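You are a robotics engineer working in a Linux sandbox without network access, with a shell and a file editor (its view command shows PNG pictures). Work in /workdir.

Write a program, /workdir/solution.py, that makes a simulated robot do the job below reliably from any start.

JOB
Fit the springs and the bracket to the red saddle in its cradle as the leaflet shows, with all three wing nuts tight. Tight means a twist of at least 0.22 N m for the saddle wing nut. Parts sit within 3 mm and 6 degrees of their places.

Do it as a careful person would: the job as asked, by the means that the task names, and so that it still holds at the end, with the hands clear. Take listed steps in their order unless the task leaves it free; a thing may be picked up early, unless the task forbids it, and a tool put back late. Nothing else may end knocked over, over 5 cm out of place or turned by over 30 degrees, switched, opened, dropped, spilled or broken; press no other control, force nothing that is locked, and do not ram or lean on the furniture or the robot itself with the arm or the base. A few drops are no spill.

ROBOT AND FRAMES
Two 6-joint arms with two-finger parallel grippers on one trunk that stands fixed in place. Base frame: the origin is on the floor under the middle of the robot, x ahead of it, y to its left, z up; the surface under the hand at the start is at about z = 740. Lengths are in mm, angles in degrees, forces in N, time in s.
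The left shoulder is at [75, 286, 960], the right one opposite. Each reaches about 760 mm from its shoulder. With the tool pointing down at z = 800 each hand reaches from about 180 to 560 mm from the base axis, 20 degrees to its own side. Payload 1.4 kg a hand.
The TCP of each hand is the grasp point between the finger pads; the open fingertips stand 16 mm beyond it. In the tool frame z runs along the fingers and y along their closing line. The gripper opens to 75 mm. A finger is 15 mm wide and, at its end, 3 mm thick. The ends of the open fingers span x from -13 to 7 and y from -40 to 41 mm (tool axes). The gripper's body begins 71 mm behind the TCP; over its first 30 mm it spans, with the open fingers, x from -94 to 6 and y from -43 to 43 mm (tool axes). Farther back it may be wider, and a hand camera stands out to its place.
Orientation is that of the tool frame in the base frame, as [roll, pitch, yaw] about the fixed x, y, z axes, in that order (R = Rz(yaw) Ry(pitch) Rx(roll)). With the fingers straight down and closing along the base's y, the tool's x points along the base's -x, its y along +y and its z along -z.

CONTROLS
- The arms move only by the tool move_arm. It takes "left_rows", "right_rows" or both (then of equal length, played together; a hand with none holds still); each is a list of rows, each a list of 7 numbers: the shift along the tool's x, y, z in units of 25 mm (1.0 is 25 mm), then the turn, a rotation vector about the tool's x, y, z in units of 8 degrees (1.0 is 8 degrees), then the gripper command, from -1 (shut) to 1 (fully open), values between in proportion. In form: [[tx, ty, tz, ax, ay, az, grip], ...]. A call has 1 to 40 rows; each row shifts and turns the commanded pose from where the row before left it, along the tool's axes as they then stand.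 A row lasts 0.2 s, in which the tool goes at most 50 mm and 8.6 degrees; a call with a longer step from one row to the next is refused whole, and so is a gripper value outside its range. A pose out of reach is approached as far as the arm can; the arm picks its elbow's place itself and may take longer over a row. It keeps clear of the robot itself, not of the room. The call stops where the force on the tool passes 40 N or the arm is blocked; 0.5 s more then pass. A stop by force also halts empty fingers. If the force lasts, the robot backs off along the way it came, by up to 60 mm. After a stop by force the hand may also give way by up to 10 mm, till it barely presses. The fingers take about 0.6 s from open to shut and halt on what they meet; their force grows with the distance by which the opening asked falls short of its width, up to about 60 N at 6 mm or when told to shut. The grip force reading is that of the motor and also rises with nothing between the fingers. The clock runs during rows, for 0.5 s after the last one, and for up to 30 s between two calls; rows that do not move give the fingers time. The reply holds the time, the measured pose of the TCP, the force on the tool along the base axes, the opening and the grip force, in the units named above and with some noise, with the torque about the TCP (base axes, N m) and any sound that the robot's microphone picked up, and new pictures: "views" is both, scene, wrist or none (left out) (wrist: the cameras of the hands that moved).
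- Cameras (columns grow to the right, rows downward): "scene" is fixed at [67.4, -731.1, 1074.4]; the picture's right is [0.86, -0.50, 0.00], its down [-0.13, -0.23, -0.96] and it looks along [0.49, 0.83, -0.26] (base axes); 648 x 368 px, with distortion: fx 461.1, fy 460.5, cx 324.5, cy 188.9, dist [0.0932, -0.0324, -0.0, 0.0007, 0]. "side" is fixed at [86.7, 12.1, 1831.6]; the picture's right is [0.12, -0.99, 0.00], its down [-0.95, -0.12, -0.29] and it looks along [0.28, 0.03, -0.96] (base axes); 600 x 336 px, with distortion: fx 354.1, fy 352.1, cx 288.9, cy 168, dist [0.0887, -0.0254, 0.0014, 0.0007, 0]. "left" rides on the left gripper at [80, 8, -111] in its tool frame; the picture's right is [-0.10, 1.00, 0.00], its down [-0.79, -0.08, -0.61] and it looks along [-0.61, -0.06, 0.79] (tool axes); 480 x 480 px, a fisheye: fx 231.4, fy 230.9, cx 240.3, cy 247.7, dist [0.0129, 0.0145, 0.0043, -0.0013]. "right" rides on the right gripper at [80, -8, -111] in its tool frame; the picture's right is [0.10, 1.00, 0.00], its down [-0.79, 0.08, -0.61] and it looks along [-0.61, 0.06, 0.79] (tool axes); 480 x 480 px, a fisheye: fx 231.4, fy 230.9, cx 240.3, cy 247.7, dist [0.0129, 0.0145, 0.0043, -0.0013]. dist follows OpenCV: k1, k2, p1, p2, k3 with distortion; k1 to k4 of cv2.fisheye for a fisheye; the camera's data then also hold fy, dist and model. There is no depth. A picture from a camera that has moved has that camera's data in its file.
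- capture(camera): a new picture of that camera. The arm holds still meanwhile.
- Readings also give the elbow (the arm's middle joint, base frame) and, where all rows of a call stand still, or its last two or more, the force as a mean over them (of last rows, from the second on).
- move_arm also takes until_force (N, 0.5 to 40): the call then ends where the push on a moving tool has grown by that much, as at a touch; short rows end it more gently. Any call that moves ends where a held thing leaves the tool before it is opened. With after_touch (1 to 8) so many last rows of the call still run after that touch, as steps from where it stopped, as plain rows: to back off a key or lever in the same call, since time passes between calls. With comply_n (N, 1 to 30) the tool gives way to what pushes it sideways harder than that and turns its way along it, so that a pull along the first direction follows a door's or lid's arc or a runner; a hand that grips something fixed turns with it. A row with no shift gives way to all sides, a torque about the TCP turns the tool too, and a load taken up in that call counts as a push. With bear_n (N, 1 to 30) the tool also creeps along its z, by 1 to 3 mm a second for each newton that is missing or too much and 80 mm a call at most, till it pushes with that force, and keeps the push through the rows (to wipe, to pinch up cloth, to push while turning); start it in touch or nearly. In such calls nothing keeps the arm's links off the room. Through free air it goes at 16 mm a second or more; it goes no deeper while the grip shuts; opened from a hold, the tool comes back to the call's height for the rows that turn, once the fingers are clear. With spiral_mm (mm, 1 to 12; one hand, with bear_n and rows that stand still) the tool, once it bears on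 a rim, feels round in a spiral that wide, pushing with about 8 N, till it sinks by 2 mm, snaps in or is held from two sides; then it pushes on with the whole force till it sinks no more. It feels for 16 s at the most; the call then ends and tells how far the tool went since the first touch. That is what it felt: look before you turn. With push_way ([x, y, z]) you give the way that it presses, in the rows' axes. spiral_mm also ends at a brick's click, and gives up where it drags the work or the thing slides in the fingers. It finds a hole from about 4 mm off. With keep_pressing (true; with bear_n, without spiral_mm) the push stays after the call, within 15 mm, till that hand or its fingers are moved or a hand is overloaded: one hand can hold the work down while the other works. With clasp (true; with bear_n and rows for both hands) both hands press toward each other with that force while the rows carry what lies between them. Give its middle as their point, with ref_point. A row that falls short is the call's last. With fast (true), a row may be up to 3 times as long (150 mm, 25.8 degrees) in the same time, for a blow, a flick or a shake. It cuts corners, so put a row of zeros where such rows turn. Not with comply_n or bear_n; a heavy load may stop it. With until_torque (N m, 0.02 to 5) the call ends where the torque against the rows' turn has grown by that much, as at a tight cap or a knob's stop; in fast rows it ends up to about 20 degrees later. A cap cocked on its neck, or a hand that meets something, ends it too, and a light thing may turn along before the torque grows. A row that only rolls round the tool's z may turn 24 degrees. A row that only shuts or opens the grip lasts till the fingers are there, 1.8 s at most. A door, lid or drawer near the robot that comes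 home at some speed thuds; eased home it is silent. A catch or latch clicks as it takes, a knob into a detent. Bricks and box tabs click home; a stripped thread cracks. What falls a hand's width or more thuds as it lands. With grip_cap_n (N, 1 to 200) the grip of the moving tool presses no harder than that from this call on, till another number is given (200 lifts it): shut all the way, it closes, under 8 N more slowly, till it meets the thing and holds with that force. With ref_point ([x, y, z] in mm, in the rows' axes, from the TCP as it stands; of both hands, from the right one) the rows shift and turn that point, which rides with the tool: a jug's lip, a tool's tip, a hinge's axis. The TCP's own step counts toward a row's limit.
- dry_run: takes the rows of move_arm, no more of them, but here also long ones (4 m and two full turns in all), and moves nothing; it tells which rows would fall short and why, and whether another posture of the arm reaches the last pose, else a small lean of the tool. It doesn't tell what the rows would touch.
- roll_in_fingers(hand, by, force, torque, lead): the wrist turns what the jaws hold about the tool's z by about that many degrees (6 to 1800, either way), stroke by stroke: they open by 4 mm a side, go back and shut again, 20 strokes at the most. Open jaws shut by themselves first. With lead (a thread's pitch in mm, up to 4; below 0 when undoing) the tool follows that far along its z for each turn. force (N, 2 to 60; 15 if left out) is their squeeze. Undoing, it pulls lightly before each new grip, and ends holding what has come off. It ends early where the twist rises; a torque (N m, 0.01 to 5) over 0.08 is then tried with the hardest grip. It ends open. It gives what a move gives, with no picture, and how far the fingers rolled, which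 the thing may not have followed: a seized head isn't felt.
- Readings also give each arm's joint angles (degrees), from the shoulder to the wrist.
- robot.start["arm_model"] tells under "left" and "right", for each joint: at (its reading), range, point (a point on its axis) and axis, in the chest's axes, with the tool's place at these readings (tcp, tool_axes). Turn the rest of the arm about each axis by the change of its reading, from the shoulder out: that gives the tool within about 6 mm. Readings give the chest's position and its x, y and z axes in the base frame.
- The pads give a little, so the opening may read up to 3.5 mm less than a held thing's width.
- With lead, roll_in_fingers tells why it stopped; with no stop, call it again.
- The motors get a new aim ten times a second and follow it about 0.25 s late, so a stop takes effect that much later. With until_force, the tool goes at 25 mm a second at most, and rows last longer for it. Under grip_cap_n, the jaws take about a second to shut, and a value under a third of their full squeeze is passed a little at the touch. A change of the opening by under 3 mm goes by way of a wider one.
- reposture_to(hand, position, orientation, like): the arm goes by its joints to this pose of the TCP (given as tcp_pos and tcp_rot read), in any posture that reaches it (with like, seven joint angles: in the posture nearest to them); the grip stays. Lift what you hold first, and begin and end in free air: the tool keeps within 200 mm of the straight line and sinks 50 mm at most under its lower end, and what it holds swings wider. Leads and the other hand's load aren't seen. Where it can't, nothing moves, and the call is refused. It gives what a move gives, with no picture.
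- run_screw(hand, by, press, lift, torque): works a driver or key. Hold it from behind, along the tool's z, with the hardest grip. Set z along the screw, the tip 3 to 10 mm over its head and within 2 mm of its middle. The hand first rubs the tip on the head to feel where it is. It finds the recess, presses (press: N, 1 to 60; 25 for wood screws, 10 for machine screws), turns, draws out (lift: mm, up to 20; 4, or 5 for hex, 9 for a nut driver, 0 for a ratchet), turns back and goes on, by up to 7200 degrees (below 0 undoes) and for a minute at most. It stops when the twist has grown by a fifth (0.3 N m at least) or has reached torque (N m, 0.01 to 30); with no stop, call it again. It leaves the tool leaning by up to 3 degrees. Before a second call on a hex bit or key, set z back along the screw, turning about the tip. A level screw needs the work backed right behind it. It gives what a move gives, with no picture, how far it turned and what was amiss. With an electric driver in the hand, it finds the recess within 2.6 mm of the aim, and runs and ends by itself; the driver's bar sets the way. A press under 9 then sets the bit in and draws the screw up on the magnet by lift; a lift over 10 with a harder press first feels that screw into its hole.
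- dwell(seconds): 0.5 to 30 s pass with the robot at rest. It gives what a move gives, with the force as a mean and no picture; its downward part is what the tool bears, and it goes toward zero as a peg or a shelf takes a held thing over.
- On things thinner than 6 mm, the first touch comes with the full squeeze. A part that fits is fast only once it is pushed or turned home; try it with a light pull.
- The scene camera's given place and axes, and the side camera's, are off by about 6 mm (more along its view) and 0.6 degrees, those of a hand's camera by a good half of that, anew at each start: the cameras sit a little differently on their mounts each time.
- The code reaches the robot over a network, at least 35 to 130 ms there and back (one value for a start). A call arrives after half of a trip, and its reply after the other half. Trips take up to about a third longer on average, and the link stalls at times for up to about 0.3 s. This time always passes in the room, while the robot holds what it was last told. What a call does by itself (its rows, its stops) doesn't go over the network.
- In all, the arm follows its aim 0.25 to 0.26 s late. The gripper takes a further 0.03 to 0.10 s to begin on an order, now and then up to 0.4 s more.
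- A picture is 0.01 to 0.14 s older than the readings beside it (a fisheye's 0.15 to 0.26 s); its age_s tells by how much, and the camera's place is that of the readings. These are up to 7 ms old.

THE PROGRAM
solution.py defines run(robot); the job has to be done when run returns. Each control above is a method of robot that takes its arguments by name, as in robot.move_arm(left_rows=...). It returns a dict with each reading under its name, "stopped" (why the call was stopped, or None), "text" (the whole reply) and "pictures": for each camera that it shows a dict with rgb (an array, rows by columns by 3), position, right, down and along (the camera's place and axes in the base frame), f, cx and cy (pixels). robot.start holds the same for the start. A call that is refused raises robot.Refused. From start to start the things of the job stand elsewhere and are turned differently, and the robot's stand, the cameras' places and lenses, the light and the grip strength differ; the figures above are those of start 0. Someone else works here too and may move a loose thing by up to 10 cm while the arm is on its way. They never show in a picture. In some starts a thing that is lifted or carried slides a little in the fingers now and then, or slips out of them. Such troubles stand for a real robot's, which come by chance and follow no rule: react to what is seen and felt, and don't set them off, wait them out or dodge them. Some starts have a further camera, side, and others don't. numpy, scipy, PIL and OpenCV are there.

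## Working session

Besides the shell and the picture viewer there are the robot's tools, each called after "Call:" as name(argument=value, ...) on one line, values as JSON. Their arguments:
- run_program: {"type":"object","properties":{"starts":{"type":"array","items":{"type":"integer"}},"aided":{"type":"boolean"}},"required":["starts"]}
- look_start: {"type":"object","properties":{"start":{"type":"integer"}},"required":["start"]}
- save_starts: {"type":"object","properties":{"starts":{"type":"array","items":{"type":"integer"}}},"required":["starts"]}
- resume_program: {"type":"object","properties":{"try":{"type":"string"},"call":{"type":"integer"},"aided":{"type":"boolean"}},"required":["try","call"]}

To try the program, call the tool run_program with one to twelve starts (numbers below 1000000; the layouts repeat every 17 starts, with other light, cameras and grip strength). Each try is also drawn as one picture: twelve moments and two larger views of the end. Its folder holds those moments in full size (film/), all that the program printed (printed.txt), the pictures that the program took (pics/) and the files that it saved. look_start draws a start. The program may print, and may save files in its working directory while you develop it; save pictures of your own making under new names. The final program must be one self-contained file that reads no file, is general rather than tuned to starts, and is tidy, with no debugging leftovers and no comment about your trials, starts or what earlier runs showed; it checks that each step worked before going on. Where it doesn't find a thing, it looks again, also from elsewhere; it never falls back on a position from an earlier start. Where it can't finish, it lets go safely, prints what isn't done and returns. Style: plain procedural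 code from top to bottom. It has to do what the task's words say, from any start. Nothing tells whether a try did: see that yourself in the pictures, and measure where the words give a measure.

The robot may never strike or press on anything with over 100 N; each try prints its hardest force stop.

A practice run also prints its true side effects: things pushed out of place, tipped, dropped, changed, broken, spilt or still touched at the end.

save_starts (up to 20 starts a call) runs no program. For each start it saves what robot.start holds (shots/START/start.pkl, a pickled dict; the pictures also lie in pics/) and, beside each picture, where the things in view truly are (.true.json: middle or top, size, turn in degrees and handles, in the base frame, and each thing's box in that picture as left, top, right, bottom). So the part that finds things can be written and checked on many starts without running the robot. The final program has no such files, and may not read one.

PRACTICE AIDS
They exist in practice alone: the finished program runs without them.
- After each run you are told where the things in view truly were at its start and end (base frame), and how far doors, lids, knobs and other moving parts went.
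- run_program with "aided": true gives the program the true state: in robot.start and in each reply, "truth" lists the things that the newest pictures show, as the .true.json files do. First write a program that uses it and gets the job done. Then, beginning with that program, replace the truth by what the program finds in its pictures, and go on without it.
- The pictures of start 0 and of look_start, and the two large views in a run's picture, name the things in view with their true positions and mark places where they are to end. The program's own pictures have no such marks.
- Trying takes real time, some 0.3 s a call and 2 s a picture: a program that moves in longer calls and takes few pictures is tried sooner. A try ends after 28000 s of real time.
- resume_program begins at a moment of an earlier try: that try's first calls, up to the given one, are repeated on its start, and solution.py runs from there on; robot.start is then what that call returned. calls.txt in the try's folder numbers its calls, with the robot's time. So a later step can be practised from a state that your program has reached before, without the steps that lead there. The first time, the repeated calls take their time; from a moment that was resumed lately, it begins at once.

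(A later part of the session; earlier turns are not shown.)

```bash
cd /workdir && cat src/50_motion.py src/60_plan.py
```

```text
# ---------------------------------------------------------------- moving an arm
# "aim" is the commanded posture. A moving joint trails it by FRICTION degrees; a joint that is
# held back pushes with STIFFNESS N m for each further degree.

FRICTION = np.array([0.3, 0.55, 0.38, 0.33, 0.33, 0.33])
STIFFNESS = np.radians([80.0, 80, 80, 10, 10, 10])
PARKED = {"left": np.array([35.0, -10, 95, 75, 0, 0]), "right": np.array([-35.0, -10, 95, 75, 0, 0])}
STRETCHED_ELBOW = 45.0
# The hand's outermost points, and how far they have to stay from the plinth and from the arm's own middle line.
HAND_CORNERS = np.array([(x, side * y, z) for x, y, z in ((80, 6, -129), (-81, 45, -59), (-4, 31, -2), (-5, 47, -54))
                         for side in (-1, 1)])
PLINTH_BERTH, ARM_BERTH = 36.0, 72.0


def take_readings(reply):
    for hand in HANDS:
        axes = Rotation.from_euler("xyz", reply[hand + "_tcp_rot"], degrees=True).as_matrix()
        arms[hand].update(q=inverse(hand, (np.array(reply[hand + "_tcp_pos"]), axes)),
                          angles=list(reply[hand + "_joint angles"]), width=reply[hand + "_gripper_width"],
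                          force=np.array(reply[hand + "_wrist_force"]), torque=np.array(reply[hand + "_wrist_torque"]))


def joints(hand):
    arm = arms[hand]
    return arm["q"] - arm["error"][12:18] * arm["slack"]


def tool_pose(hand, q=None):
    return true_tool(hand, joints(hand) if q is None else q, 0, arms[hand]["error"])


def rigid_postures(hand, poses):
    """The joint angles for a pose or a stack of them, if the joints didn't flex."""
    error = arms[hand]["error"]
    stand = true_stand(hand, error)
    return inverse(hand, (local(stand, poses[0]), stand[1].T @ poses[1])) - error[:6]


def posture(hand, pose):
    """The joint angles that truly put the tool at this pose."""
    flex, q = arms[hand]["error"][6:12], rigid_postures(hand, pose)
    return q - flex * gravity_torque(hand, q - flex * gravity_torque(hand, q))


def body_gap(q):
    """For a stack of postures: how much nearer the hand may come to the robot's own body."""
    pitch = np.cumsum(q[:, 1:4], axis=1) - [0, ELBOW_BEND, 0]
    links = np.sin(np.radians(pitch[..., None] + [0, 0, 90])) * [1, 0, 1]
    tool = Rotation.from_euler("YXZ", np.c_[pitch[:, 2], q[:, 4:]], degrees=True).as_matrix()
    points = ([UPPER_ARM, FOREARM, WRIST] @ links)[:, None] + (TOOL + HAND_CORNERS) @ np.swapaxes(tool, 1, 2)
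    off_upper_arm = points - np.maximum((points * links[:, :1]).sum(2, keepdims=True), 0) * links[:, :1]
    out, side, up = np.moveaxis(points + [SHOULDER, 0, 0], 2, 0)
    arm = np.minimum(np.linalg.norm(off_upper_arm, axis=2), np.linalg.norm([out, side, np.maximum(up, 0)], axis=0))
    ahead = out * np.cos(np.radians(q[:, :1])) - side * np.sin(np.radians(q[:, :1]))
    x, _, z = BASE["left"]
    plinth = np.hypot(np.maximum(x + ahead - PLINTH_FRONT, 0), np.maximum(z + up - PLINTH_TOP, 0))
    return np.minimum(arm - ARM_BERTH, plinth - PLINTH_BERTH).min(1)


def joint_room(hand, poses):
    """For a stack of poses: about how many degrees the joints are from their limits and the hand from the body."""
    q = rigid_postures(hand, poses)
    room = np.minimum(q - JOINT_LOW, JOINT_HIGH - q).min(1)
    folded = (room > 0) & (q[:, 2] > 100)
    if folded.any():
        room[folded] = np.minimum(room[folded], body_gap(q[folded]) / 1.5)
    return room


def set_aim(robot, hand, q):
    """Command this posture outright: rows are relative, so the aim drifts a little with each move."""
    arm = arms[hand]
    position, axes = forward(hand, np.clip(q, JOINT_LOW, JOINT_HIGH))
    arm.update(aim=q, moves=0)
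    with suppress(robot.Refused):
        take_readings(robot.reposture_to(hand=hand, position=position.tolist(), like=arm["angles"],
                                         orientation=Rotation.from_matrix(axes).as_euler("xyz", degrees=True).tolist()))
        arm["aim"] = np.clip(q, JOINT_LOW, JOINT_HIGH)


def track_slack(arm, start, aims):
    """Follow each motor through its backlash, on its way from start to where it is read now."""
    motors = [start]
    for aim in aims:
        motors.append(np.clip(motors[-1], aim - FRICTION / 2, aim + FRICTION / 2))
    steps = np.diff(motors, axis=0)
    shares = np.abs(steps) + 1e-6
    for step in steps + (arm["q"] - motors[-1]) * shares / shares.sum(0):
        arm["slack"] = np.clip(arm["slack"] + step / np.maximum(arm["error"][12:18], 0.02), -1, 1)


def play(robot, hand, path, opening=None, **options):
    """Command the postures of the path, one row each, with more rows where a step is too long."""
    arm = arms[hand]
    arm["opening"] = arm["opening"] if opening is None else opening
    grip = float(np.clip(2 * arm["opening"] / FULL_OPENING - 1, -1, 1))
    rows, aims, pose, todo = [], [arm["aim"]], forward(hand, arm["aim"]), list(path)
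    while todo:
        following = forward(hand, todo[0])
        shift, turn = local(pose, following[0]), rotvec(pose[1].T @ following[1])
        pieces = int(max(np.linalg.norm(shift) / 49, np.linalg.norm(turn) / 8.5)) + 1
        if pieces > 1:
            todo[:1] = np.linspace(aims[-1], todo[0], pieces + 1)[1:]
            continue
        rows.append([float(v) for v in (*shift / 25, *turn / 8, grip)])
        aims.append(todo.pop(0))
        pose = following
    for first in range(0, len(rows), 40):
        start = arm["q"]
        reply = robot.move_arm(**{hand + "_rows": rows[first:first + 40]}, **options)
        take_readings(reply)
        if reply["stopped"] or "out of reach" in reply["text"]:
            set_aim(robot, hand, arm["q"])
            return False
        track_slack(arm, start, aims[first + 1:first + 41])
        arm.update(aim=aims[min(first + 40, len(rows))], moves=arm["moves"] + 1)
    return True


def set_fingers(robot, hand, opening, **options):
    play(robot, hand, [arms[hand]["aim"]] * 2, opening, **options)
    return arms[hand]["width"]


def jacobian(hand, q, point=np.zeros(3)):
    """How far a point of the tool goes for one radian of each joint."""
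    tool, points, axes = chain(hand, q)
    return np.cross(axes, apply(tool, point) - points)


def working_point(hand):
    """The point, in the tool's frame, at which the hand pushes: the held part's hole, or the fingertips."""
    held = arms[hand]["held"]
    return apply(held["hold"], hole_of(held["kind"])) if held else TIP * UP


def leaning(hand, q, force):
    """How far the joints' aims have to lead for the hand to bear its load and push with this force."""
    torque, held = jacobian(hand, q, working_point(hand)) @ force, arms[hand]["held"]
    if held:
        torque += WEIGHTS.get(held["kind"], 0) * jacobian(hand, q, held["hold"][0])[:, 2]
    return arms[hand]["trim"] + torque / 1000 / STIFFNESS


def follow(robot, hand, poses, push=np.zeros(3), opening=None, **options):
    """Take the tool through the poses, one row each, with each joint's aim leading by its friction.
    push is the force for the tool to exert, throughout or at each pose."""
    trailing, path = joints(hand), []
    for pose, force in zip(poses, np.broadcast_to(push, (len(poses), 3))):
        q = posture(hand, pose)
        trailing = np.clip(trailing, q - 0.3, q + 0.3)
        path.append(q + FRICTION * np.tanh((q - trailing) / 0.12) + leaning(hand, q, force))
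    return play(robot, hand, np.clip(path, JOINT_LOW - 2, JOINT_HIGH + 2), opening, **options)


def straight(start, goal, speed):
    """Poses along a straight line, slowing down toward its end."""
    shift, turn = goal[0] - start[0], rotvec(goal[1] @ start[1].T)
    count = int(max(np.linalg.norm(shift), 2 * np.linalg.norm(turn)) / (0.13 * speed)) + 2
    return [(start[0] + t * shift, rot(t * turn) @ start[1]) for t in np.sin(np.linspace(0, np.pi / 2, count + 1)[1:])]


def glide(robot, hand, goal, speed=50.0, **options):
    return follow(robot, hand, straight(tool_pose(hand), goal, speed), **options)


def settle(robot, hand, goal, within=1.0):
    """Glide to a pose in free air, and trim the joints' aims by what they fall short."""
    arm, point = arms[hand], working_point(hand)
    for _ in range(4):
        glide(robot, hand, goal, 40)
        arm["trim"] = np.clip(arm["trim"] + 0.5 * (posture(hand, goal) - joints(hand)), -1, 1)
        if np.linalg.norm((apply(goal, point) - apply(tool_pose(hand), point))[:2]) < within:
            break


def relax(robot, hand, push=np.zeros(3), opening=None):
    """Stay in place, and push with no more than this force."""
    return play(robot, hand, [arms[hand]["q"] + leaning(hand, arms[hand]["q"], push)] * 2, opening)


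def take_picture(robot, hand):
    arm = arms[hand]
    if arm["q"][2] < STRETCHED_ELBOW:
        take_readings(robot.dwell(seconds=1))
    shot = robot.capture(camera=hand)["pictures"][hand]
    return make_picture(hand, shot, arm["q"], arm["slack"], arm["width"])


@cache
def tool_points(width):
    """Points on the ends of the fingers, and points on the rest of the hand and its camera."""
    heights, front, back, thick = np.array(FINGER_SECTIONS[::-1]).T

    def fingers(levels, spacing):
        return [(x, side * (width / 2 + y), z) for z in levels for side in (-1, 1)
                for rear in [np.interp(z, heights, back)] for y in (0, np.interp(z, heights, thick))
                for x in np.linspace(rear, np.interp(z, heights, front), int((6 - rear) / spacing) + 2)]

    body = [(x, y, z) for x in np.linspace(-94, 8, 6) for y in np.linspace(-50, 50, 6) for z in (-68, -100)]
    camera = [(80 + 19 * np.sin(a), y, -111 + 19 * np.cos(a)) for a in np.arange(-1.2, 3, 0.6) for y in (-18, 0, 18)]
    bar = [(x, y, -125) for x in (20, 40, 60) for y in (-15, 15)]
    return np.array(fingers((TIP, 12, 7, 1, -6, -14), 5)), np.array(fingers((-28, -44, -60), 18) + body + camera + bar)


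def height_over(poses, points, heights):
    """For a stack of tool poses: the least height of these points of the tool over a height map."""
    places = poses[0][:, None] + points @ np.swapaxes(poses[1], 1, 2)
    return (places[..., 2] - height_at(places, heights)).min(1)


def clearance(poses, width):
    """For a stack of tool poses: the least height of the fingers' ends over the things on the bench,
    and that of the rest of the hand."""
    ends, rest = tool_points(width)
    return height_over(poses, ends, bench["near"]), height_over(poses, rest, bench["wide"])


def stack(poses):
    return np.array([pose[0] for pose in poses]), np.array([pose[1] for pose in poses])


def raised(hand, q, by):
    """The posture with the hand lifted from the shoulder by about so much. A folded arm also opens."""
    points = chain(hand, q)[1]
    lift, opens = np.degrees(by / np.linalg.norm(points[3] - points[1])), np.interp(q[2], [115, 145], [0, 0.6])
    return np.clip(q + lift * np.array([0, opens / 2 - 1, -opens, 0.8 + opens / 2, 0, 0]), JOINT_LOW, JOINT_HIGH)


def route(hand, goal, width):
    """The corners of the lowest path to the posture that stays well clear of the things on the bench
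    and of the robot's body."""
    start, held = arms[hand]["aim"], arms[hand]["held"]
    ends, rest = tool_points(width)
    points = np.vstack([ends[::3], rest] + ([apply(held["hold"], skin(held["kind"], 8))] if held else []))

    def shortfall(a, b, margin=None):
        path = np.linspace(a, b, int(np.abs(b - a).max() / 1.5) + 2)
        over, beside = height_over(stack([tool_pose(hand, q) for q in path]), points, bench["wide"]), body_gap(path)
        margin = margin or min(over[0] - 2, 12)
        return max(margin - over.min(), 0) + 3 * max(min(body_gap(np.array([start, goal])).min() - 1, 4) - beside.min(), 0)

    lifts = (0, 25, 50, 80, 120, 170)
    ways_out = [[raised(hand, q, by) for by in lifts] for q in (start, goal)]
    dips = [[shortfall(ways[0], way) for way in ways] for ways in ways_out]
    best = None
    for first, second in sorted(np.ndindex(len(lifts), len(lifts)), key=sum):
        corners = [start, ways_out[0][first], ways_out[1][second], goal]
        lack = shortfall(*corners[1:3], min(12 + np.abs(goal - start).max(), 32)) + dips[0][first] + dips[1][second]
        if best is None or lack < best[0] - 1:
            best = lack, corners
        if lack == 0:
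            break
    return best[1]


def paced(hand, corners):
    """Rows that speed up and slow down smoothly from each corner to the next."""
    path = []
    for a, b in zip(corners, corners[1:]):
        length = max(np.abs(b - a).max() / 5.5, np.linalg.norm(forward(hand, b)[0] - forward(hand, a)[0]) / 35)
        length *= np.interp(min(a[2], b[2]), [JOINT_LOW[2], STRETCHED_ELBOW], [2.5, 1])
        if length > 0.01:
            steps = np.minimum(np.hanning(int(length) + 4)[1:-1], 0.6)
            path += list(a + np.outer(np.cumsum(steps) / steps.sum(), b - a))
    return path + [corners[-1]] * 2


def travel(robot, hand, goal, opening=None):
    """Go to a posture through free air, after the other arm has made room. Returns whether it got there."""
    other = HANDS[hand == "left"]
    for _ in range(2):
        if np.abs(arms[other]["aim"] - PARKED[other]).max() > 3:
            play(robot, other, paced(other, route(other, PARKED[other], arms[other]["width"])))
    if arms[hand]["moves"] > 12:
        set_aim(robot, hand, arms[hand]["aim"])
    corners = route(hand, goal, max(arms[hand]["width"], opening or 0))
    return play(robot, hand, paced(hand, corners), opening)


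# ---------------------------------------------------------------- planning grips and placings
# A hold is a part's pose in the frame of the tool.

# The band of each part that the fingers take, as (radius, z from, z to).
BANDS = {"pad": (16, 0, 7), "spring": (14, 18, 40), "spacer": (13, 21, 43), "cup": (15.5, 7, 10),
         "bracket": (11.2, 14, 38), "washer": (11, 0, 2), "nut": (8.5, 1, 11)}
# The height of each part's underside when it is fitted, and the tilt from which it falls back upright.
SEATS = {"pad": 758, "spring": 765, "spacer": 765, "cup": 798, "bracket": 808, "washer": 812, "nut": 814}
STEADY = {"pad": 40, "spring": 12, "spacer": 12, "cup": 20, "bracket": 4, "washer": 50, "nut": 26}
# How far a part is tipped to catch its stud, and how far beside the stud its hole first lands.
TIPPING = {"pad": 24, "cup": 24, "washer": 22, "bracket": 15}
LANDING = {"pad": 6, "cup": 5.5, "washer": 5.5, "bracket": 6}
TILTS = np.arange(-55, 76, 2.5)
HOVER = 30.0
NOSE = 2
NUT_START, NUT_OPENING, PITCH = 70, 62, 1.25
RAKE = 55

failed_grips = []


def stud_top(stud):
    return apply(bench["saddle"], [*STUDS[stud], STUD_TOP])


def reach_to(hand, places):
    return np.linalg.norm((places - BASE[hand])[..., :2], axis=-1)


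def heading_to(hand, place):
    return np.degrees(np.arctan2(*(place - BASE[hand])[1::-1]))


def nearest_hand(place):
    return min(HANDS, key=lambda hand: reach_to(hand, place))


def pinches(kind, closing):
    """The ways to pinch a part along about this line of its own frame: the line that the part
    offers, half its width there, and points midway between the places that the fingers meet."""
    radius, low, high = BANDS[kind]
    across, height = unit(closing * [1, 1, 0]), height_of(kind)
    band, wing = (np.outer(np.linspace(*span, 5), UP) for span in ((low, high), (13, 22)))
    found = [(across, radius, band)] if kind != "nut" or abs(across[0]) < 0.2 else []
    if kind in ("spring", "spacer"):
        found.append((UP, height / 2, (radius - 2) * circle(8) + height / 2 * UP))
    if kind == "nut":
        found += [(np.eye(3)[0], WING[:, 0].max(), wing)]
        found += [(np.eye(3)[1], WING_THICKNESS / 2, wing[-1:] + [x, 0, 0]) for x in (-16, 16)]
    return [(line * np.sign(line @ closing), half, points) for line, half, points in found if abs(line @ closing) > 0.91]


def depth_in_fingers(poses, points):
    """For a stack of tool poses: how far inside the finger's face the best of the points lies."""
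    x, _, z = np.moveaxis((points - poses[0][:, None]) @ poses[1], 2, 0)
    _, front, back, _ = FINGER_SECTIONS[0]
    return np.minimum(np.minimum(TIP - z, front - x), 0.77 * (x - back) + 0.64 * (TIP - z)).max(1)


def ease(hand, poses, rise):
    """A score of how easily the arm takes these poses and rises from them; below 0 it cannot."""
    room = np.minimum(joint_room(hand, poses), joint_room(hand, shifted(poses, rise * UP)))
    return np.minimum(room - 1, 0.5 + 0.1 * np.minimum(room, 32))


def comfort(hand, poses, opening, rise, overlap):
    """A score of each of a stack of tool poses: -inf if the arm can't take it, if the hand meets
    something, or if the fingertips go deeper into something than by the overlap."""
    score = ease(hand, poses, rise)
    near = score > 0
    ends, rest = clearance((poses[0][near], poses[1][near]), opening)
    score[near] += np.where((ends > -overlap) & (rest > 3), 0.1 * np.minimum(rest, 20) + 0.1 * np.minimum(ends, 0), -np.inf)
    return np.where(near, score, -np.inf)


def fingers_at(place, yaw, tilts):
    """A stack of tool poses with the fingers closing level and their lowest point at the place."""
    axes = rot(yaw * UP) @ np.array([pointing(0, tilt) for tilt in tilts])
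    tips = np.c_[5.6 * np.tanh(tilts / 22), 0 * tilts, 0 * tilts + TIP]
    return place - (axes @ tips[..., None])[..., 0], axes


def times_failed(poses):
    """For a stack of tool poses: how often a grip much like it has failed."""
    return sum((np.linalg.norm(poses[0] - position, axis=1) < 25) & ((poses[1] * axes).sum((1, 2)) > 2.85)
               for position, axes in failed_grips)


def grips(part, hand):
    """The ways to take the part, best first, and of those that give the same hold only the best."""
    kind, pose, found = part["kind"], part["pose"], {}
    for yaw in np.arange(0, 360, 5.0) + yaw_of(pose):
        ahead, closing, _ = rot(yaw * UP).T
        for line, half, points in pinches(kind, closing @ pose[1]):
            line, points = pose[1] @ line, apply(pose, points)
            centre, skew = points.mean(0), angle(line, closing)
            opening = round(2 * half + 14 + 0.4 * skew)
            aligned = turned(pose, rotvec(swing(line, closing)), centre)
            shallow = points[:, 2].max() - centre[2] - 5
            for way, offset in enumerate((-9 * UP, shallow * UP, 3 * ahead - 9 * UP, -3 * ahead - 9 * UP)):
                poses = fingers_at(centre + offset, yaw, TILTS)
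                if joint_room(hand, poses).max() < 0:
                    continue
                ends, rest = clearance(poses, opening)
                lift = np.maximum(np.where(ends < 2, -ends, 0), 4 - rest)
                poses = shifted(poses, np.outer(lift, UP))
                depth = np.minimum(*(depth_in_fingers(poses, points + side * half * line) for side in (-1, 1)))
                easy = ease(hand, poses, HOVER + 5)
                in_the_way = np.clip(-height_over(poses, tool_points(2 * half)[0], bench["near"]), 0, 8)
                by_a_corner = np.clip(np.abs(TILTS) - 8, 0, 25) * (depth < 2.1)
                score = (np.minimum(depth, 5.5) + easy + 0.1 * np.minimum(rest + lift, 20) - 0.04 * np.abs(TILTS - 5)
                         - 0.2 * skew - 0.5 * (way > 0) - 3 * (half < 3) - in_the_way - 0.3 * by_a_corner
                         - 2 * times_failed(poses))
                for i in np.flatnonzero((depth > 1.2) & (easy > 0)):
                    tool = poses[0][i], poses[1][i]
                    hold = compose(invert(tool), aligned)
                    key = (*np.round(hold[0] / 3), *np.round(hold[1][:, 0 if kind == "bracket" else 2] * 30), half, i)
                    if key not in found or score[i] > found[key]["score"]:
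                        found[key] = {"hand": hand, "tool": tool, "hold": hold, "opening": opening, "width": 2 * half,
                                      "press": (ends[i] + lift[i] < 0.1) * (3.5 if depth[i] < 3.5 else 1.5), "score": score[i]}
    return sorted(found.values(), key=lambda grip: -grip["score"])


def threading(kind, hold):
    """How a held part is tipped to catch a stud: its hole, its low side and the angle, in its own frame."""
    toward_wrist = local(hold, -TOOL) + 8 * hold[1][0]
    low = unit(np.cross(UP, hold[1][1]))
    low = unit(hole_of(kind)) if kind == "bracket" else low * np.sign(low @ toward_wrist)
    return hole_of(kind), low, TIPPING.get(kind, 0)


def tipped(pose, hole, low, by):
    return turned(pose, by * pose[1] @ np.cross(UP, low), apply(pose, hole))


def fitting(hand, kind, hold, opening, stud):
    """The score of the best way to fit a part that is held so, and the part's pose on the stud's top."""
    if kind == "bracket":
        tops = stack([compose(bench["saddle"], (np.r_[POST, STUD_TOP], np.eye(3)))])
    else:
        tops = stack([(stud_top(stud), rot(yaw * UP)) for yaw in range(0, 360, 10)])
    top = np.zeros(3), np.eye(3)
    moves = [top, tipped(top, *threading(kind, hold)), shifted(top, (max(SEATS[kind], 765) - STUD_TOP) * UP)]
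    if kind == "nut":
        moves = [(top[0], rot(-share * NUT_START * UP)) for share in (0, 0.5, 1)]
    score = np.inf
    for move in moves:
        tool = compose(move, invert(hold))
        score = np.minimum(score, comfort(hand, (tops[0] + tops[1] @ tool[0], tops[1] @ tool[1]), opening, 22, 7))
        if score.max() < 0:
            break
    best = score.argmax()
    return score[best] - 0.08 * angle(hold[1][:, 2], [-0.1, 0, -1]), (tops[0][best], tops[1][best])


def free_spots(kind, hand, stud):
    """(score, place) of some level, open places within this hand's reach that are handy for serving the stud."""
    grid = apply(bench["frame"], level_grid([TABLE_FRONT - 10, -500], [TABLE_BACK, 440], 0, 4.0))
    inland = local(bench["frame"], grid)[..., 0] > TABLE_FRONT + 55
    grid[..., 2] = height_at(grid, bench["near"])
    size, score = 125 if kind == "bracket" else BANDS[kind][0] + 7, np.full(grid.shape[:2], -np.inf)
    for level in (TABLE_TOP, BOARD_TOP, CRADLE_TOP, PAN_TOP):
        flat, clear = (4 * cv2.distanceTransform(np.uint8(np.abs(grid[..., 2] - level) < step), cv2.DIST_L2, 5)
                       for step in (1, 13))
        room = 0.1 * np.minimum(flat - size, 14) + 0.05 * np.minimum(clear, 70) - 5 * (level == PAN_TOP)
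        score = np.where(inland & (flat > size) & (clear > 24), room, score)
    server = hand if kind == "bracket" else nearest_hand(stud_top(stud))
    score -= np.interp(reach_to(server, grid), [200, 330, 470, 560, 610, 900], [6, 0, 0, 3, 10, 25])
    spots = []
    for reach in (360, 360, 360, 440, 440, 440, 540, 540):
        within_reach = np.where(np.abs(reach_to(hand, grid) - reach) < 100, score, -np.inf)
        best = np.unravel_index(within_reach.argmax(), score.shape)
        if np.isfinite(within_reach[best]):
            spots.append((score[best], grid[best]))
            score[np.linalg.norm(grid - grid[best], axis=2) < 30] = -np.inf
    return spots


def releases(kind, hold, opening):
    """(score, tilt of the tool, height of the part's middle) of the best ways to set a held part down."""
    ups = np.array([pointing(0, tilt)[2] for tilt in TILTS])
    centre = apply(hold, height_of(kind) / 2 * UP)
    body, ends, rest = (((centre - points) @ ups.T).max(0) for points in (apply(hold, skin(kind, 5)), *tool_points(opening)))
    height = np.max([body, ends - 1, rest + 4], axis=0)
    tilt = angle(ups, hold[1][:, 2])
    tilt = np.minimum(tilt, 180 - tilt) if kind in TWO_WAY else tilt
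    score = -np.where(tilt < STEADY[kind], 5 * tilt / STEADY[kind], 12 + 0.1 * tilt + 0.5 * body) - 0.7 * (height - body)
    score[height - body > 9] = -np.inf
    return [(score[i], TILTS[i], height[i]) for i in np.argsort(-score)[:2] if np.isfinite(score[i])]


def setting_down(hand, kind, hold, opening, release, spots):
    """The score of the best of the spots for this release, and the tool's pose there."""
    score, tilt, height = release
    axes = np.tile([pointing(yaw, tilt) for yaw in range(0, 360, 15)], (len(spots), 1, 1))
    merit, places = (np.repeat(values, 24, axis=0) for values in zip(*spots))
    poses = places + height * UP - axes @ apply(hold, height_of(kind) / 2 * UP), axes
    merit = merit + comfort(hand, poses, opening, HOVER + 15, 2)
    if kind == "bracket":
        merit -= angle(axes @ hold[1][:, 0], bench["saddle"][1][:, 0]) / 20
    return score + merit.max(), (poses[0][merit.argmax()], axes[merit.argmax()])


def staging(kind, ways, stud):
    """Of these grips, the best for standing the part up within easy reach: (score, grip, tool's pose)."""
    spots = {hand: free_spots(kind, hand, stud) for hand in {grip["hand"] for grip in ways}}
    pairs = [(grip, release) for grip in ways if spots[grip["hand"]]
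             for release in releases(kind, grip["hold"], grip["opening"])]
    best = -np.inf, None, None
    for grip, release in sorted(pairs, key=lambda pair: -pair[0]["score"] - pair[1][0])[:150]:
        if grip["score"] + release[0] + 9.7 > best[0]:
            score, pose = setting_down(grip["hand"], kind, grip["hold"], grip["opening"], release, spots[grip["hand"]])
            best = max(best, (score + grip["score"], grip, pose), key=lambda plan: plan[0])
    return best


def stands_level(part):
    feet = apply(part["pose"], min(BANDS[part["kind"]][0], 13) * circle(12))
    return tilt_of(part) < 1 and np.abs(height_at(feet) - feet[:, 2]).max() < 2


def plan_for(part, stud, detour):
    """(score, grip, whether the part can go straight on the stud); no grip if the fingers can't take it.
    detour is the cost of setting the part down on the way."""
    kind = part["kind"]
    map_obstacles(part["pose"][0])
    ways = sorted((grip for hand in HANDS for grip in grips(part, hand)), key=lambda grip: -grip["score"])
    score, grip, _ = staging(kind, ways, stud)
    best = score - detour, grip, False
    map_obstacles(stud_top(stud))
    for grip in ways if stands_level(part) else ():
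        if grip["score"] + 5.7 > best[0] and grip["width"] == 2 * BANDS[kind][0] and angle(grip["tool"][1][:, 2], -UP) < 41:
            score = grip["score"] + fitting(grip["hand"], kind, grip["hold"], grip["opening"], stud)[0]
            best = max(best, (score, grip, True), key=lambda plan: plan[0])
    map_obstacles()
    return best


def raking(part):
    """(hand, tool's pose, direction) for dragging a part with the shut fingertips over its top, or None."""
    map_obstacles(part["pose"][0])
    hand, centre, body = nearest_hand(middle(part)), middle(part), apply(part["pose"], skin(part["kind"], 6))
    choices = np.array(list(product(range(-60, 61, 10), range(10, 76, 5), range(-105, 106, 15), range(0, 22, 3))))
    heading, beyond = rot(heading_to(hand, centre) * UP), choices[:, 3:]
    axes = heading @ np.array([pointing(*choice[:3]) for choice in choices])
    ahead = unit(axes[:, :, 2] * [1, 1, 0])
    tips = centre * [1, 1, 0] + beyond * ahead
    behind = (tips * ahead).sum(1, keepdims=True) - ahead @ body.T
    slope = -axes[:, 2:, 2] / np.linalg.norm(axes[:, :2, 2], axis=1, keepdims=True)
    tips[:, 2] = np.where(behind > -2, body[:, 2] - slope * np.maximum(behind, 0), body[:, 2].min()).max(1) + 3
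    poses = tips - TIP * axes[:, :, 2], axes
    score = np.min([comfort(hand, shifted(poses, -drag * ahead - 3 * UP), 0, HOVER, 6) for drag in (0, RAKE / 2, RAKE)], 0)
    hook = np.minimum(body[:, 2].max() + 3 - tips[:, 2], 8)
    best = (score + hook + 0.2 * beyond[:, 0] - 0.02 * np.abs(choices[:, 0]) - times_failed(poses)).argmax()
    map_obstacles()
    return (hand, (poses[0][best], axes[best]), -ahead[best]) if np.isfinite(score[best]) else None


def over_nut(place, yaw, tilt):
    """The tool's pose with the fingers round a nut whose underside is at the place."""
    positions, axes = fingers_at(place + 3 * UP, yaw, np.array([tilt]))
    return positions[0], axes[0]


def wrenching(stud):
    """(hand, tilt, least yaw, greatest yaw) with which the nut on this stud is turned in the longest strokes."""
    place, best = stud_top(stud), (-np.inf,)
    map_obstacles(place)
    for hand, tilt in product(HANDS, range(10, 56, 5)):
        yaws = heading_to(hand, place) + np.arange(-180, 181, 5)
        poses = stack([over_nut(np.r_[place[:2], SEATS["nut"]], yaw, tilt) for yaw in yaws])
        score = comfort(hand, poses, NUT_OPENING, HOVER + 8, 3)
        for stroke in (90, 180):
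            worst = np.lib.stride_tricks.sliding_window_view(score, stroke // 5 + 1).min(1)
            least = yaws[worst.argmax()]
            best = max(best, (worst.max() + stroke / 60 - 0.03 * abs(tilt - 15), hand, tilt, least, least + stroke))
    map_obstacles()
    return best[1:] if np.isfinite(best[0]) else None
```

```bash
cd /workdir && cat src/80_handle.py src/85_fit.py
```

```text
# ---------------------------------------------------------------- taking a part and setting it down

def spot_part(kind, pose, picture, tilting, sag=False):
    """The pose of a part that the picture shows near this one, or None. A spring's outline is too
    blurred to tell small shifts."""
    give = [tilting, tilting, 3 if kind in ("nut", "bracket") else 1e-3]
    found, support = spot(partial(part_outline, kind), pose, np.mean(BANDS[kind][1:]) * UP, picture, 8, give, sag)
    log('  spot', kind, found[0] - pose[0], rotvec(found[1] @ pose[1].T), 'sup', support, true_miss(kind, found))
    if kind == "spring" and np.linalg.norm(found[0] - pose[0]) < 4:
        return pose if support > 0.18 else None
    return found if support > 0.3 else None


def see_loose(part, picture):
    """Touch up a loose part's place. Returns whether the picture shows it there, or a close look just has."""
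    found = spot_part(part["kind"], part["pose"], picture, 1e-3)
    part["pose"] = found or part["pose"]
    return found is not None or part["checked"]


def held_pose(hand):
    return compose(tool_pose(hand), arms[hand]["held"]["hold"])


def holding(hand, pose):
    """The tool's pose when the held part is at this one."""
    return compose(pose, invert(arms[hand]["held"]["hold"]))


def still_held(hand):
    return arms[hand]["width"] > 1 and abs(arms[hand]["width"] + 1 - arms[hand]["held"]["width"]) < 5.5


def see_held(hand, picture):
    """Measure how the part sits in the fingers, where it may have slid. Returns whether it shows there."""
    held = arms[hand]["held"]
    tilting = 1.5 if held["kind"] == "bracket" else 1e-3 if held["level"] else 3
    found = spot_part(held["kind"], compose(picture["tool"], held["hold"]), picture, tilting, True)
    if found:
        held["hold"] = compose(invert(picture["tool"]), found)
    return found is not None and still_held(hand)


def headroom(kind, pose, tool):
    """How far the tool has to rise for the fingers to be well clear of a part."""
    return max(apply(pose, skin(kind, 5))[:, 2].max() - apply(tool, TIP * UP)[2] + 18, HOVER + 5)


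def let_go(robot, hand, opening, rise):
    """Open the fingers where they stand and lift them off."""
    relax(robot, hand)
    arms[hand]["held"] = None
    relax(robot, hand, opening=opening)
    glide(robot, hand, shifted(tool_pose(hand), rise * UP))


def reach_down(robot, hand, tool, press):
    """Lower the open fingers to this pose, if need be till they press on the bench, and shut them."""
    settle(robot, hand, shifted(tool, 15 * UP), 3)
    settle(robot, hand, shifted(tool, 8 * UP), 1.5)
    glide(robot, hand, shifted(tool, -3 * bool(press) * UP), 20)
    if press:
        follow(robot, hand, [shifted(tool, -3 * UP)], -2 * UP)
    log('  down', tool_pose(hand)[0] - tool[0], arms[hand]['force'], 'trim', arms[hand]['trim'])
    relax(robot, hand, -press * UP)
    set_fingers(robot, hand, 0)


def take(robot, part, grip):
    """Pick a part up. If that fails, the hand ends empty and the part is looked for again."""
    hand, from_part = grip["hand"], compose(invert(part["pose"]), grip["tool"])
    rise = headroom(part["kind"], part["pose"], grip["tool"])
    if not travel(robot, hand, posture(hand, shifted(grip["tool"], rise * UP)), grip["opening"]):
        failed_grips.append(grip["tool"])
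    elif see_loose(part, take_picture(robot, hand)):
        tool = compose(part["pose"], from_part)
        tool = tool if joint_room(hand, stack([tool]))[0] > 0 else grip["tool"]
        reach_down(robot, hand, tool, grip["press"])
        log('  shut', arms[hand]['width'], grip['width'], tool_pose(hand)[0] - tool[0], arms[hand]['force'])
        position, axes = compose(invert(tool_pose(hand)), compose(tool, grip["hold"]))
        hold = np.array([position[0], grip["hold"][0][1], position[2]]), axes
        arms[hand]["held"] = dict(grip, kind=part["kind"], hold=hold, tool=tool, level=stands_level(part))
        if still_held(hand):
            glide(robot, hand, shifted(tool, HOVER * UP))
            log('  lifted', tool_pose(hand)[0] - tool[0], arms[hand]['force'], arms[hand]['width'])
            arms[hand]["held"]["level"] &= see_held(hand, take_picture(robot, hand))
            if still_held(hand) and tool_pose(hand)[0][2] > tool[0][2] + HOVER / 3:
                forget(part)
                map_obstacles()
                return True
            if arms[hand]["width"] > 1:
                glide(robot, hand, tool, 20)
        failed_grips.append(tool)
        let_go(robot, hand, max(grip["opening"], arms[hand]["width"] + 6), rise)
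    look_again(robot, part)
    return False


def lose(robot, hand):
    """The part has left the fingers: look for it under the hand."""
    log('LOST')
    place = held_pose(hand)[0]
    let_go(robot, hand, arms[hand]["held"]["opening"], max(STUD_TOP + 15 - place[2], 5))
    look_closely(robot, place)


def carry(robot, hand, tool):
    """Take the held part through free air. Returns whether it is still in the fingers."""
    for _ in range(2):
        if travel(robot, hand, posture(hand, tool)) or not still_held(hand):
            break
    return still_held(hand)


def set_down(robot, hand, stud):
    """Stand the held part on the bench within easy reach, or else put it back where it was."""
    held = arms[hand]["held"]
    kind = held["kind"]
    if not still_held(hand):
        return lose(robot, hand)
    tool = staging(kind, [held], stud)[2] or held["tool"]
    log('SET DOWN', kind, tool[0], posture(hand, tool))
    if not carry(robot, hand, shifted(tool, HOVER * UP)):
        return lose(robot, hand)
    glide(robot, hand, shifted(tool, 7 * UP))
    glide(robot, hand, shifted(tool, -3 * UP), 20)
    part = {"kind": kind, "pose": held_pose(hand), "support": 1.0, "checked": False}
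    log('  set', part['pose'][0], tilt_of(part), arms[hand]['force'])
    let_go(robot, hand, held["opening"], headroom(kind, part["pose"], tool))
    if angle(part["pose"][1][:, 2], UP) < 8 and held["level"]:
        parts.append(dict(part, pose=toppled(kind, part["pose"], height_at(part["pose"][0]))))
        return map_obstacles()
    return look_closely(robot, middle(part))


def rake(robot, part, hand, tool, way):
    """Drag a part toward the arm with the shut fingertips."""
    log('RAKE', part['kind'], middle(part), posture(hand, tool), apply(tool, TIP * UP) - middle(part), 'tilt', angle(tool[1][:, 2], -UP))
    failed_grips.append(tool)
    if travel(robot, hand, posture(hand, shifted(tool, HOVER * UP))):
        set_fingers(robot, hand, 0)
        settle(robot, hand, shifted(tool, 12 * UP), 2)
        glide(robot, hand, shifted(tool, -3 * UP), 15)
        log('  landed', tool_pose(hand)[0] - tool[0], arms[hand]['force'])
        take_picture(robot, hand)#DEV
        follow(robot, hand, straight(tool, shifted(tool, RAKE * way - 3 * UP), 20), -3 * UP)
        log('  raked', tool_pose(hand)[0] - tool[0], arms[hand]['force'])
        take_picture(robot, hand)#DEV
        let_go(robot, hand, 0, HOVER + 10)
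    forget(part)
    look_closely(robot, middle(part) + 0.6 * RAKE * way)


# ---------------------------------------------------------------- fitting a part to the saddle

def hidden_by(picture, part):
    """The picture without what this part covers."""
    return dict(picture, open=picture["open"] & ~cv2.dilate(silhouette(picture, part), np.ones((3, 3))))


def see_saddle(pictures, spread=(1, 1, 0.5, 1e-3, 1e-3, 0.3)):
    """The saddle's pose, from its rim and the studs' ends; it can shift a little in its cradle."""
    pose, support = fit_pose(lambda eye: saddle_outline(eye) + studs_outline(eye), bench["rest"], pictures, spread, [6, 4, 2, 1.5])
    log('  saddle', pose[0] - bench['rest'][0], rotvec(pose[1])[2], 'sup', support)
    return pose if support > 0.2 else bench["rest"]


def see_stud(hand, picture):
    """Find the studs anew, as this hand sees them from here past the part that it holds."""
    held = arms[hand]["held"]
    bench["saddle"] = see_saddle([hidden_by(picture, {"kind": held["kind"], "pose": compose(picture["tool"], held["hold"])})])


def on_stud(hand, stud, axes, rise, slide=0.0, tip=0.0):
    """The tool's pose with the held part's hole so high over the stud's top, slid toward its low
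    side, and tipped by this share of its angle."""
    held = arms[hand]["held"]
    hole, low, by = held["threading"]
    level = stud_top(stud) + axes @ (slide * low - hole) + rise * UP, axes
    return holding(hand, tipped(level, hole, low, tip * by))


def hole_offset(hand, stud):
    return apply(tool_pose(hand), working_point(hand)) - stud_top(stud)


def catch_stud(robot, hand, stud, at, depth, tip=0.0):
    """Land the tipped part on the stud and wiggle it along till the stud meets the low side of its
    hole; then level it and let it sink. Returns whether it went down over the stud."""
    beside = LANDING[arms[hand]["held"]["kind"]]
    settle(robot, hand, at(11, beside, 1), 3)
    settle(robot, hand, at(6, beside, 1), 1.2)
    glide(robot, hand, at(-6, beside, 1), 15)
    landed, back = max(hole_offset(hand, stud)[2], -5), at(0)[0] - at(0, 1)[0]
    log('  landed', hole_offset(hand, stud) @ np.c_[-back, np.cross(back, UP), UP], arms[hand]['force'], 'trim', arms[hand]['trim'])
    rows = np.arange(37)
    sink, slide, tips, pull, wiggle, press = (np.interp(rows, [0, 27, 35, 36], stages) for stages in (
        [2, 2, 6.5, 6.5], [beside, 0, 0, 0], [1, 1, tip, tip], [0.5, 3.8, 2.7, 1.1], [1.9, 1.9, 0.8, 0], [1.1, 1.1, 1.8, 1.8]))
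    pushes = np.c_[pull, wiggle * np.sin(1.3 * rows), press] @ [back, np.cross(UP, back), -UP]
    follow(robot, hand, list(map(at, landed - sink, slide, tips)), pushes)
    log('  level', hole_offset(hand, stud) @ np.c_[-back, np.cross(back, UP), UP], arms[hand]['force'])
    if np.linalg.norm(hole_offset(hand, stud)[:2]) > 10:
        return False
    glide(robot, hand, shifted(at(-depth, 0, tip), hole_offset(hand, stud) * [0.5, 0.5, 0]), 15, push=-UP)
    log('  sunk', hole_offset(hand, stud), arms[hand]['force'])
    return hole_offset(hand, stud)[2] < -5.5


def rub(robot, hand, home, force):
    """Rub the held part to and fro under a light press, so that it works its way down to its seat."""
    pose = np.r_[home[0][:2], tool_pose(hand)[0][2] - 1], home[1]
    sweeps = np.vstack([np.outer(np.sin(np.linspace(0, 2 * np.pi, 11)[1:]), way) for way in np.eye(3)[:2]])
    follow(robot, hand, [pose] * len(sweeps), force * sweeps - 1.8 * UP)
    log('  rubbed', tool_pose(hand)[0] - home[0], arms[hand]['force'], arms[hand]['width'])


def fit_tube(robot, hand, stud, at):
    """Lower the spring or the spacer round the stud, and rub it onto the pad's boss."""
    seat = SEATS["spring"] - STUD_TOP
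    settle(robot, hand, at(5), 2)
    settle(robot, hand, at(seat + 20), 3)
    if hole_offset(hand, stud)[2] > -15:
        return False
    settle(robot, hand, at(seat + 12), 1.2)
    glide(robot, hand, at(seat - 1), 25)
    log('  lowered', hole_offset(hand, stud) - seat * UP, arms[hand]['force'], arms[hand]['width'])
    for _ in range(3):
        rub(robot, hand, at(seat), 3.5)
        if hole_offset(hand, stud)[2] < seat + 0.5:
            break
    return True


def fit_ring(robot, hand, stud, at):
    if not catch_stud(robot, hand, stud, at, 13):
        return False
    kind = arms[hand]["held"]["kind"]
    seat = SEATS[kind] - STUD_TOP
    home = shifted(at(seat - 1), hole_offset(hand, stud) * [0.5, 0.5, 0])
    for force in (1.5, 2.5, 3.5):
        glide(robot, hand, home, 35)
        log('  lowered', hole_offset(hand, stud) - seat * UP, arms[hand]['force'], arms[hand]['width'])
        if hole_offset(hand, stud)[2] < seat + 2:
            break
        rub(robot, hand, home, force)
    return hole_offset(hand, stud)[2] < -3.5 - height_of(kind)


def fit_bracket(robot, hand, stud, at):
    """Catch the nose stud, then swing the bracket about it till the rear holes drop over theirs."""
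    seat = SEATS["bracket"] - STUD_TOP
    if not catch_stud(robot, hand, stud, at, -seat, 0.42):
        return False
    offset, back = hole_offset(hand, stud) * [0.5, 0.5, 0], at(0)[0] - at(0, 1)[0]

    def swung(tip, by):
        return turned(shifted(at(seat, 0, tip), offset), by * UP, stud_top(stud))

    for pull, tip in ((1.5, 0.23), (0, 0.17)):
        swings = [swung(tip, 4 * min(1, 0.4 + t / 2) * np.sin(2 * np.pi * t)) for t in np.linspace(0, 2, 33)]
        follow(robot, hand, [swung(0.32, 0)] + swings, pull * back - UP)
        glide(robot, hand, swung(-0.05, 0), 15, push=-UP)
        holes = apply(held_pose(hand), np.c_[STUDS - POST, np.zeros(3)])
        log('  rear', (holes - [stud_top(i) for i in range(3)]).ravel(), arms[hand]['force'], arms[hand]['torque'])
        if holes[:, 2].max() < stud_top(stud)[2] - 7.5:
            return True
    return False


def fit_nut(robot, hand, stud, at):
    """Press the nut on the stud and give it a part of a turn. It has taken if it holds against a light pull."""
    settle(robot, hand, at(10), 3)
    settle(robot, hand, at(5), 0.8)
    glide(robot, hand, at(-6), 15)
    landed, axis = shifted(tool_pose(hand), -UP), held_pose(hand)[0]
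    log('  landed', hole_offset(hand, stud), arms[hand]['force'])
    turn = [turned(landed, -by * UP, axis) for by in np.linspace(0, NUT_START, 12)]
    follow(robot, hand, turn, -2.5 * UP)
    pressed = tool_pose(hand)
    log('  turned', hole_offset(hand, stud), arms[hand]['force'], arms[hand]['torque'])
    glide(robot, hand, shifted(pressed, 11 * UP), 15)
    taken = arms[hand]["force"][2] < -3
    log('  pulled', tool_pose(hand)[0][2] - pressed[0][2], arms[hand]['force'])
    glide(robot, hand, pressed, 15)
    if not taken:
        follow(robot, hand, turn[::-1])
    return taken


def in_seat(kind, stud, yaw):
    """A part as it sits when it has been put on the stud."""
    place = np.r_[POST if kind == "bracket" else STUDS[stud], STUD_TOP if kind == "nut" else SEATS[kind]]
    axes = bench["rest"][1] if kind == "bracket" else rot(yaw * UP)
    return {"kind": kind, "pose": (apply(bench["rest"], place), axes), "stud": stud}


def seated(part, pictures):
    """How clearly the pictures show the part in its seat, and not riding beside and above it; 1 is clear enough."""
    kind, seat = part["kind"], part["pose"]
    outline = partial(part_outline, kind)
    if kind in ("spring", "spacer"):
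        shifts = np.array([by * (way + UP) for by in (0, 1, 3.5, 5, 6.5) for way in circle(1 + int(6 * by))])
        match, near = edge_match(outline, seat, pictures, shifts), shifts[:, 2] < 2
        log('  seat', kind, 'match', match[near].max(), match[~near].max(), true_miss(kind, seat))
        return min(match[near].max() / 0.33, 1.16 + 4 * (match[near].max() - match[~near].max()))
    spin, support_needed, tilt_allowed = (5, 0.3, 2) if kind == "bracket" else (1e-3, 0.42, 6)
    pose, support = fit_pose(outline, seat, pictures, [2, 2, 2, 3, 3, spin], [4, 3, 2, 1.5])
    off, tilt = pose[0] - seat[0], angle(pose[1][:, 2], UP)
    log('  seat', kind, off, 'tilt', tilt, 'sup', support, true_miss(kind, seat))
    return min(support / support_needed, 2 - max(np.linalg.norm(off[:2]) / 3, off[2] / 3, tilt / tilt_allowed))


def see_fitted(robot, hand, part):
    """Look at a fitted part and the saddle from two sides. Returns how clearly the part is seated."""
    map_obstacles(wary=True)
    pictures = look_round(robot, hand, np.maximum(middle(part), [-np.inf, -np.inf, 790]), 2)
    rest = bench["saddle"] = bench["rest"] = see_saddle(pictures, [2, 2, 1e-3, 1e-3, 1e-3, 1])
    for picture in pictures:
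        picture["camera"] = compose(compose(rest, invert(see_saddle([picture]))), picture["camera"])
    part.update(in_seat(part["kind"], part["stud"], yaw_of(part["pose"])))
    return seated(part, pictures)


def take_back(robot, hand, held, tool, rise):
    """Grip a part again where the fingers let it go. Returns whether it was there."""
    if travel(robot, hand, posture(hand, shifted(tool, rise * UP)), held["opening"]):
        reach_down(robot, hand, tool, 0)
        arms[hand]["held"] = held
        if still_held(hand):
            return True
        let_go(robot, hand, held["opening"], rise)
    return False


def put_on(robot, hand, stud):
    """Fit the held part on its stud. If that fails, the part ends on the bench and the hand empty."""
    held, clarity_needed = arms[hand]["held"], 1.0
    kind = held["kind"]
    fit = {"spring": fit_tube, "spacer": fit_tube, "bracket": fit_bracket, "nut": fit_nut}.get(kind, fit_ring)
    map_obstacles(stud_top(stud))
    score, (_, axes) = fitting(hand, kind, held["hold"], held["opening"], stud)
    map_obstacles()
    held["threading"] = threading(kind, held["hold"])
    log('PUT ON', kind, stud, score, posture(hand, on_stud(hand, stud, axes, 0)))
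    ready = np.isfinite(score) and carry(robot, hand, on_stud(hand, stud, axes, 28))
    for aside in np.vstack([np.zeros((2, 3)), 2.5 * circle(4)]) if ready else ():
        glide(robot, hand, on_stud(hand, stud, axes, 17, 0, 1), 60)
        picture = take_picture(robot, hand)
        if not see_held(hand, picture):
            break
        see_stud(hand, picture)
        axes = bench["saddle"][1] if kind == "bracket" else axes
        if fit(robot, hand, stud, lambda *place: shifted(on_stud(hand, stud, axes, *place), aside)) or not still_held(hand):
            tool, pose = tool_pose(hand), held_pose(hand)
            rise = max(headroom(kind, pose, tool), STUD_TOP + 18 - apply(tool, TIP * UP)[2])
            let_go(robot, hand, held["opening"], rise)
            part = in_seat(kind, stud, yaw_of(pose))
            parts.append(part)
            clarity = float(tighten(robot, part)) if kind == "nut" else see_fitted(robot, hand, part)
            log('FITTED' if clarity >= clarity_needed else 'NOT FITTED', kind, stud, clarity, true_miss(kind, part['pose']))
            again = kind != "nut" and clarity < clarity_needed and take_back(robot, hand, held, tool, rise)
            clarity_needed *= 0.72
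            if not again and clarity > clarity_needed:
                return True
            forget(part)
            if not again:
                look_closely(robot, stud_top(stud))
                return False
        log('  RETRY')
        relax(robot, hand)
        glide(robot, hand, shifted(tool_pose(hand), (18 - hole_offset(hand, stud)[2]) * UP), 30)
    bench["saddle"] = bench["rest"]
    held["level"] = False
    map_obstacles()
    set_down(robot, hand, stud)
    return False


# ---------------------------------------------------------------- tightening a wing nut
# Twists (N m) at the wrist: the most that a free nut needs, the one that ends a stroke, and the one
# that a tight nut has to bear.
FREE, SNUG, TIGHT = 0.13, 0.2, 0.45


def pull_tight(robot, hand, axis, most):
    """Twist the gripped nut on in small steps, till it is tight or runs free. Returns the last twist."""
    start = tool_pose(hand)
    for by in np.arange(1.2, max(most, 5), 1.2):
        follow(robot, hand, [turned(start, -by * UP, axis)] * 2)
        twist = arms[hand]["torque"][2]
        log('    twist', by, rotvec(tool_pose(hand)[1] @ start[1].T)[2], arms[hand]['torque'], arms[hand]['width'])
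        if twist > TIGHT or (by > 3 and twist < FREE):
            break
    relax(robot, hand)
    return twist


def tighten(robot, nut):
    """Run the nut down stroke by stroke and pull it tight. Returns whether it is down and took the twist."""
    stud, plan = nut["stud"], wrenching(nut["stud"])
    log('TIGHTEN', stud, plan)
    if plan is None:
        return False
    hand, tilt, least, greatest = plan
    wings, run_down, twist, setbacks = yaw_of(nut["pose"]), NUT_START, 0.0, 0

    def place():
        return stud_top(stud) - min(run_down * PITCH / 360, STUD_TOP - SEATS["nut"]) * UP

    def hand_yaw():
        return least + (yaw_of((None, tool_pose(hand)[1] @ pointing(least, tilt).T)) + 90) % 360 - 90

    def sweep(end, step):
        return [over_nut(place(), yaw, tilt) for yaw in np.linspace(hand_yaw(), end, int(abs(end - hand_yaw()) / step) + 2)[1:]]

    def square_to_wings():
        return min(greatest + 25 - (greatest + 25 - wings) % 90, greatest + 4)

    first = over_nut(place(), square_to_wings(), tilt)
    if not any(travel(robot, hand, posture(hand, shifted(first, (HOVER + 5) * UP)), NUT_OPENING) for _ in range(2)):
        return False
    glide(robot, hand, first)
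    for stroke in range(50):
        width = set_fingers(robot, hand, 0)
        start = hand_yaw()
        off = tool_pose(hand)[0] - over_nut(place(), start, tilt)[0]#DEV
        askew = (wings - start - 90 * (width > 28) + 90) % 180 - 90
        if twist < SNUG:
            step = 3 if run_down + start - least > 4.9 * 360 else 8.2
            stopped = not follow(robot, hand, sweep(least, step), -0.5 * UP, until_torque=SNUG)
            twist = SNUG if stopped else arms[hand]["torque"][2]
            log('  stroke', stroke, 'w', width, arms[hand]['width'], 'askew', askew, 'by', start - hand_yaw(), 'short', hand_yaw() - least, 'turns', (run_down + start - hand_yaw()) / 360, off, arms[hand]['force'], arms[hand]['torque'][2])
        if twist >= SNUG:
            twist = pull_tight(robot, hand, place(), min(hand_yaw() - least, 40))
        run_down += start - hand_yaw()
        wings = hand_yaw() + 90 * (width > 28) + askew * (abs(askew) < 25)
        tight = twist > TIGHT and arms[hand]["width"] > 12 and run_down > 4 * 360
        setbacks += width < 12 or twist > TIGHT
        set_fingers(robot, hand, NUT_OPENING)
        if tight or setbacks > 2 or run_down > 10 * 360:
            break
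        follow(robot, hand, sweep(square_to_wings(), 8.2))
    glide(robot, hand, shifted(tool_pose(hand), (HOVER + 5) * UP))
    nut["pose"], bench["saddle"] = (place(), rot(wings * UP)), bench["rest"]
    take_picture(robot, hand); log('TIGHT' if tight else 'NOT TIGHT', true_miss('nut', nut['pose']))#DEV
    return tight
```

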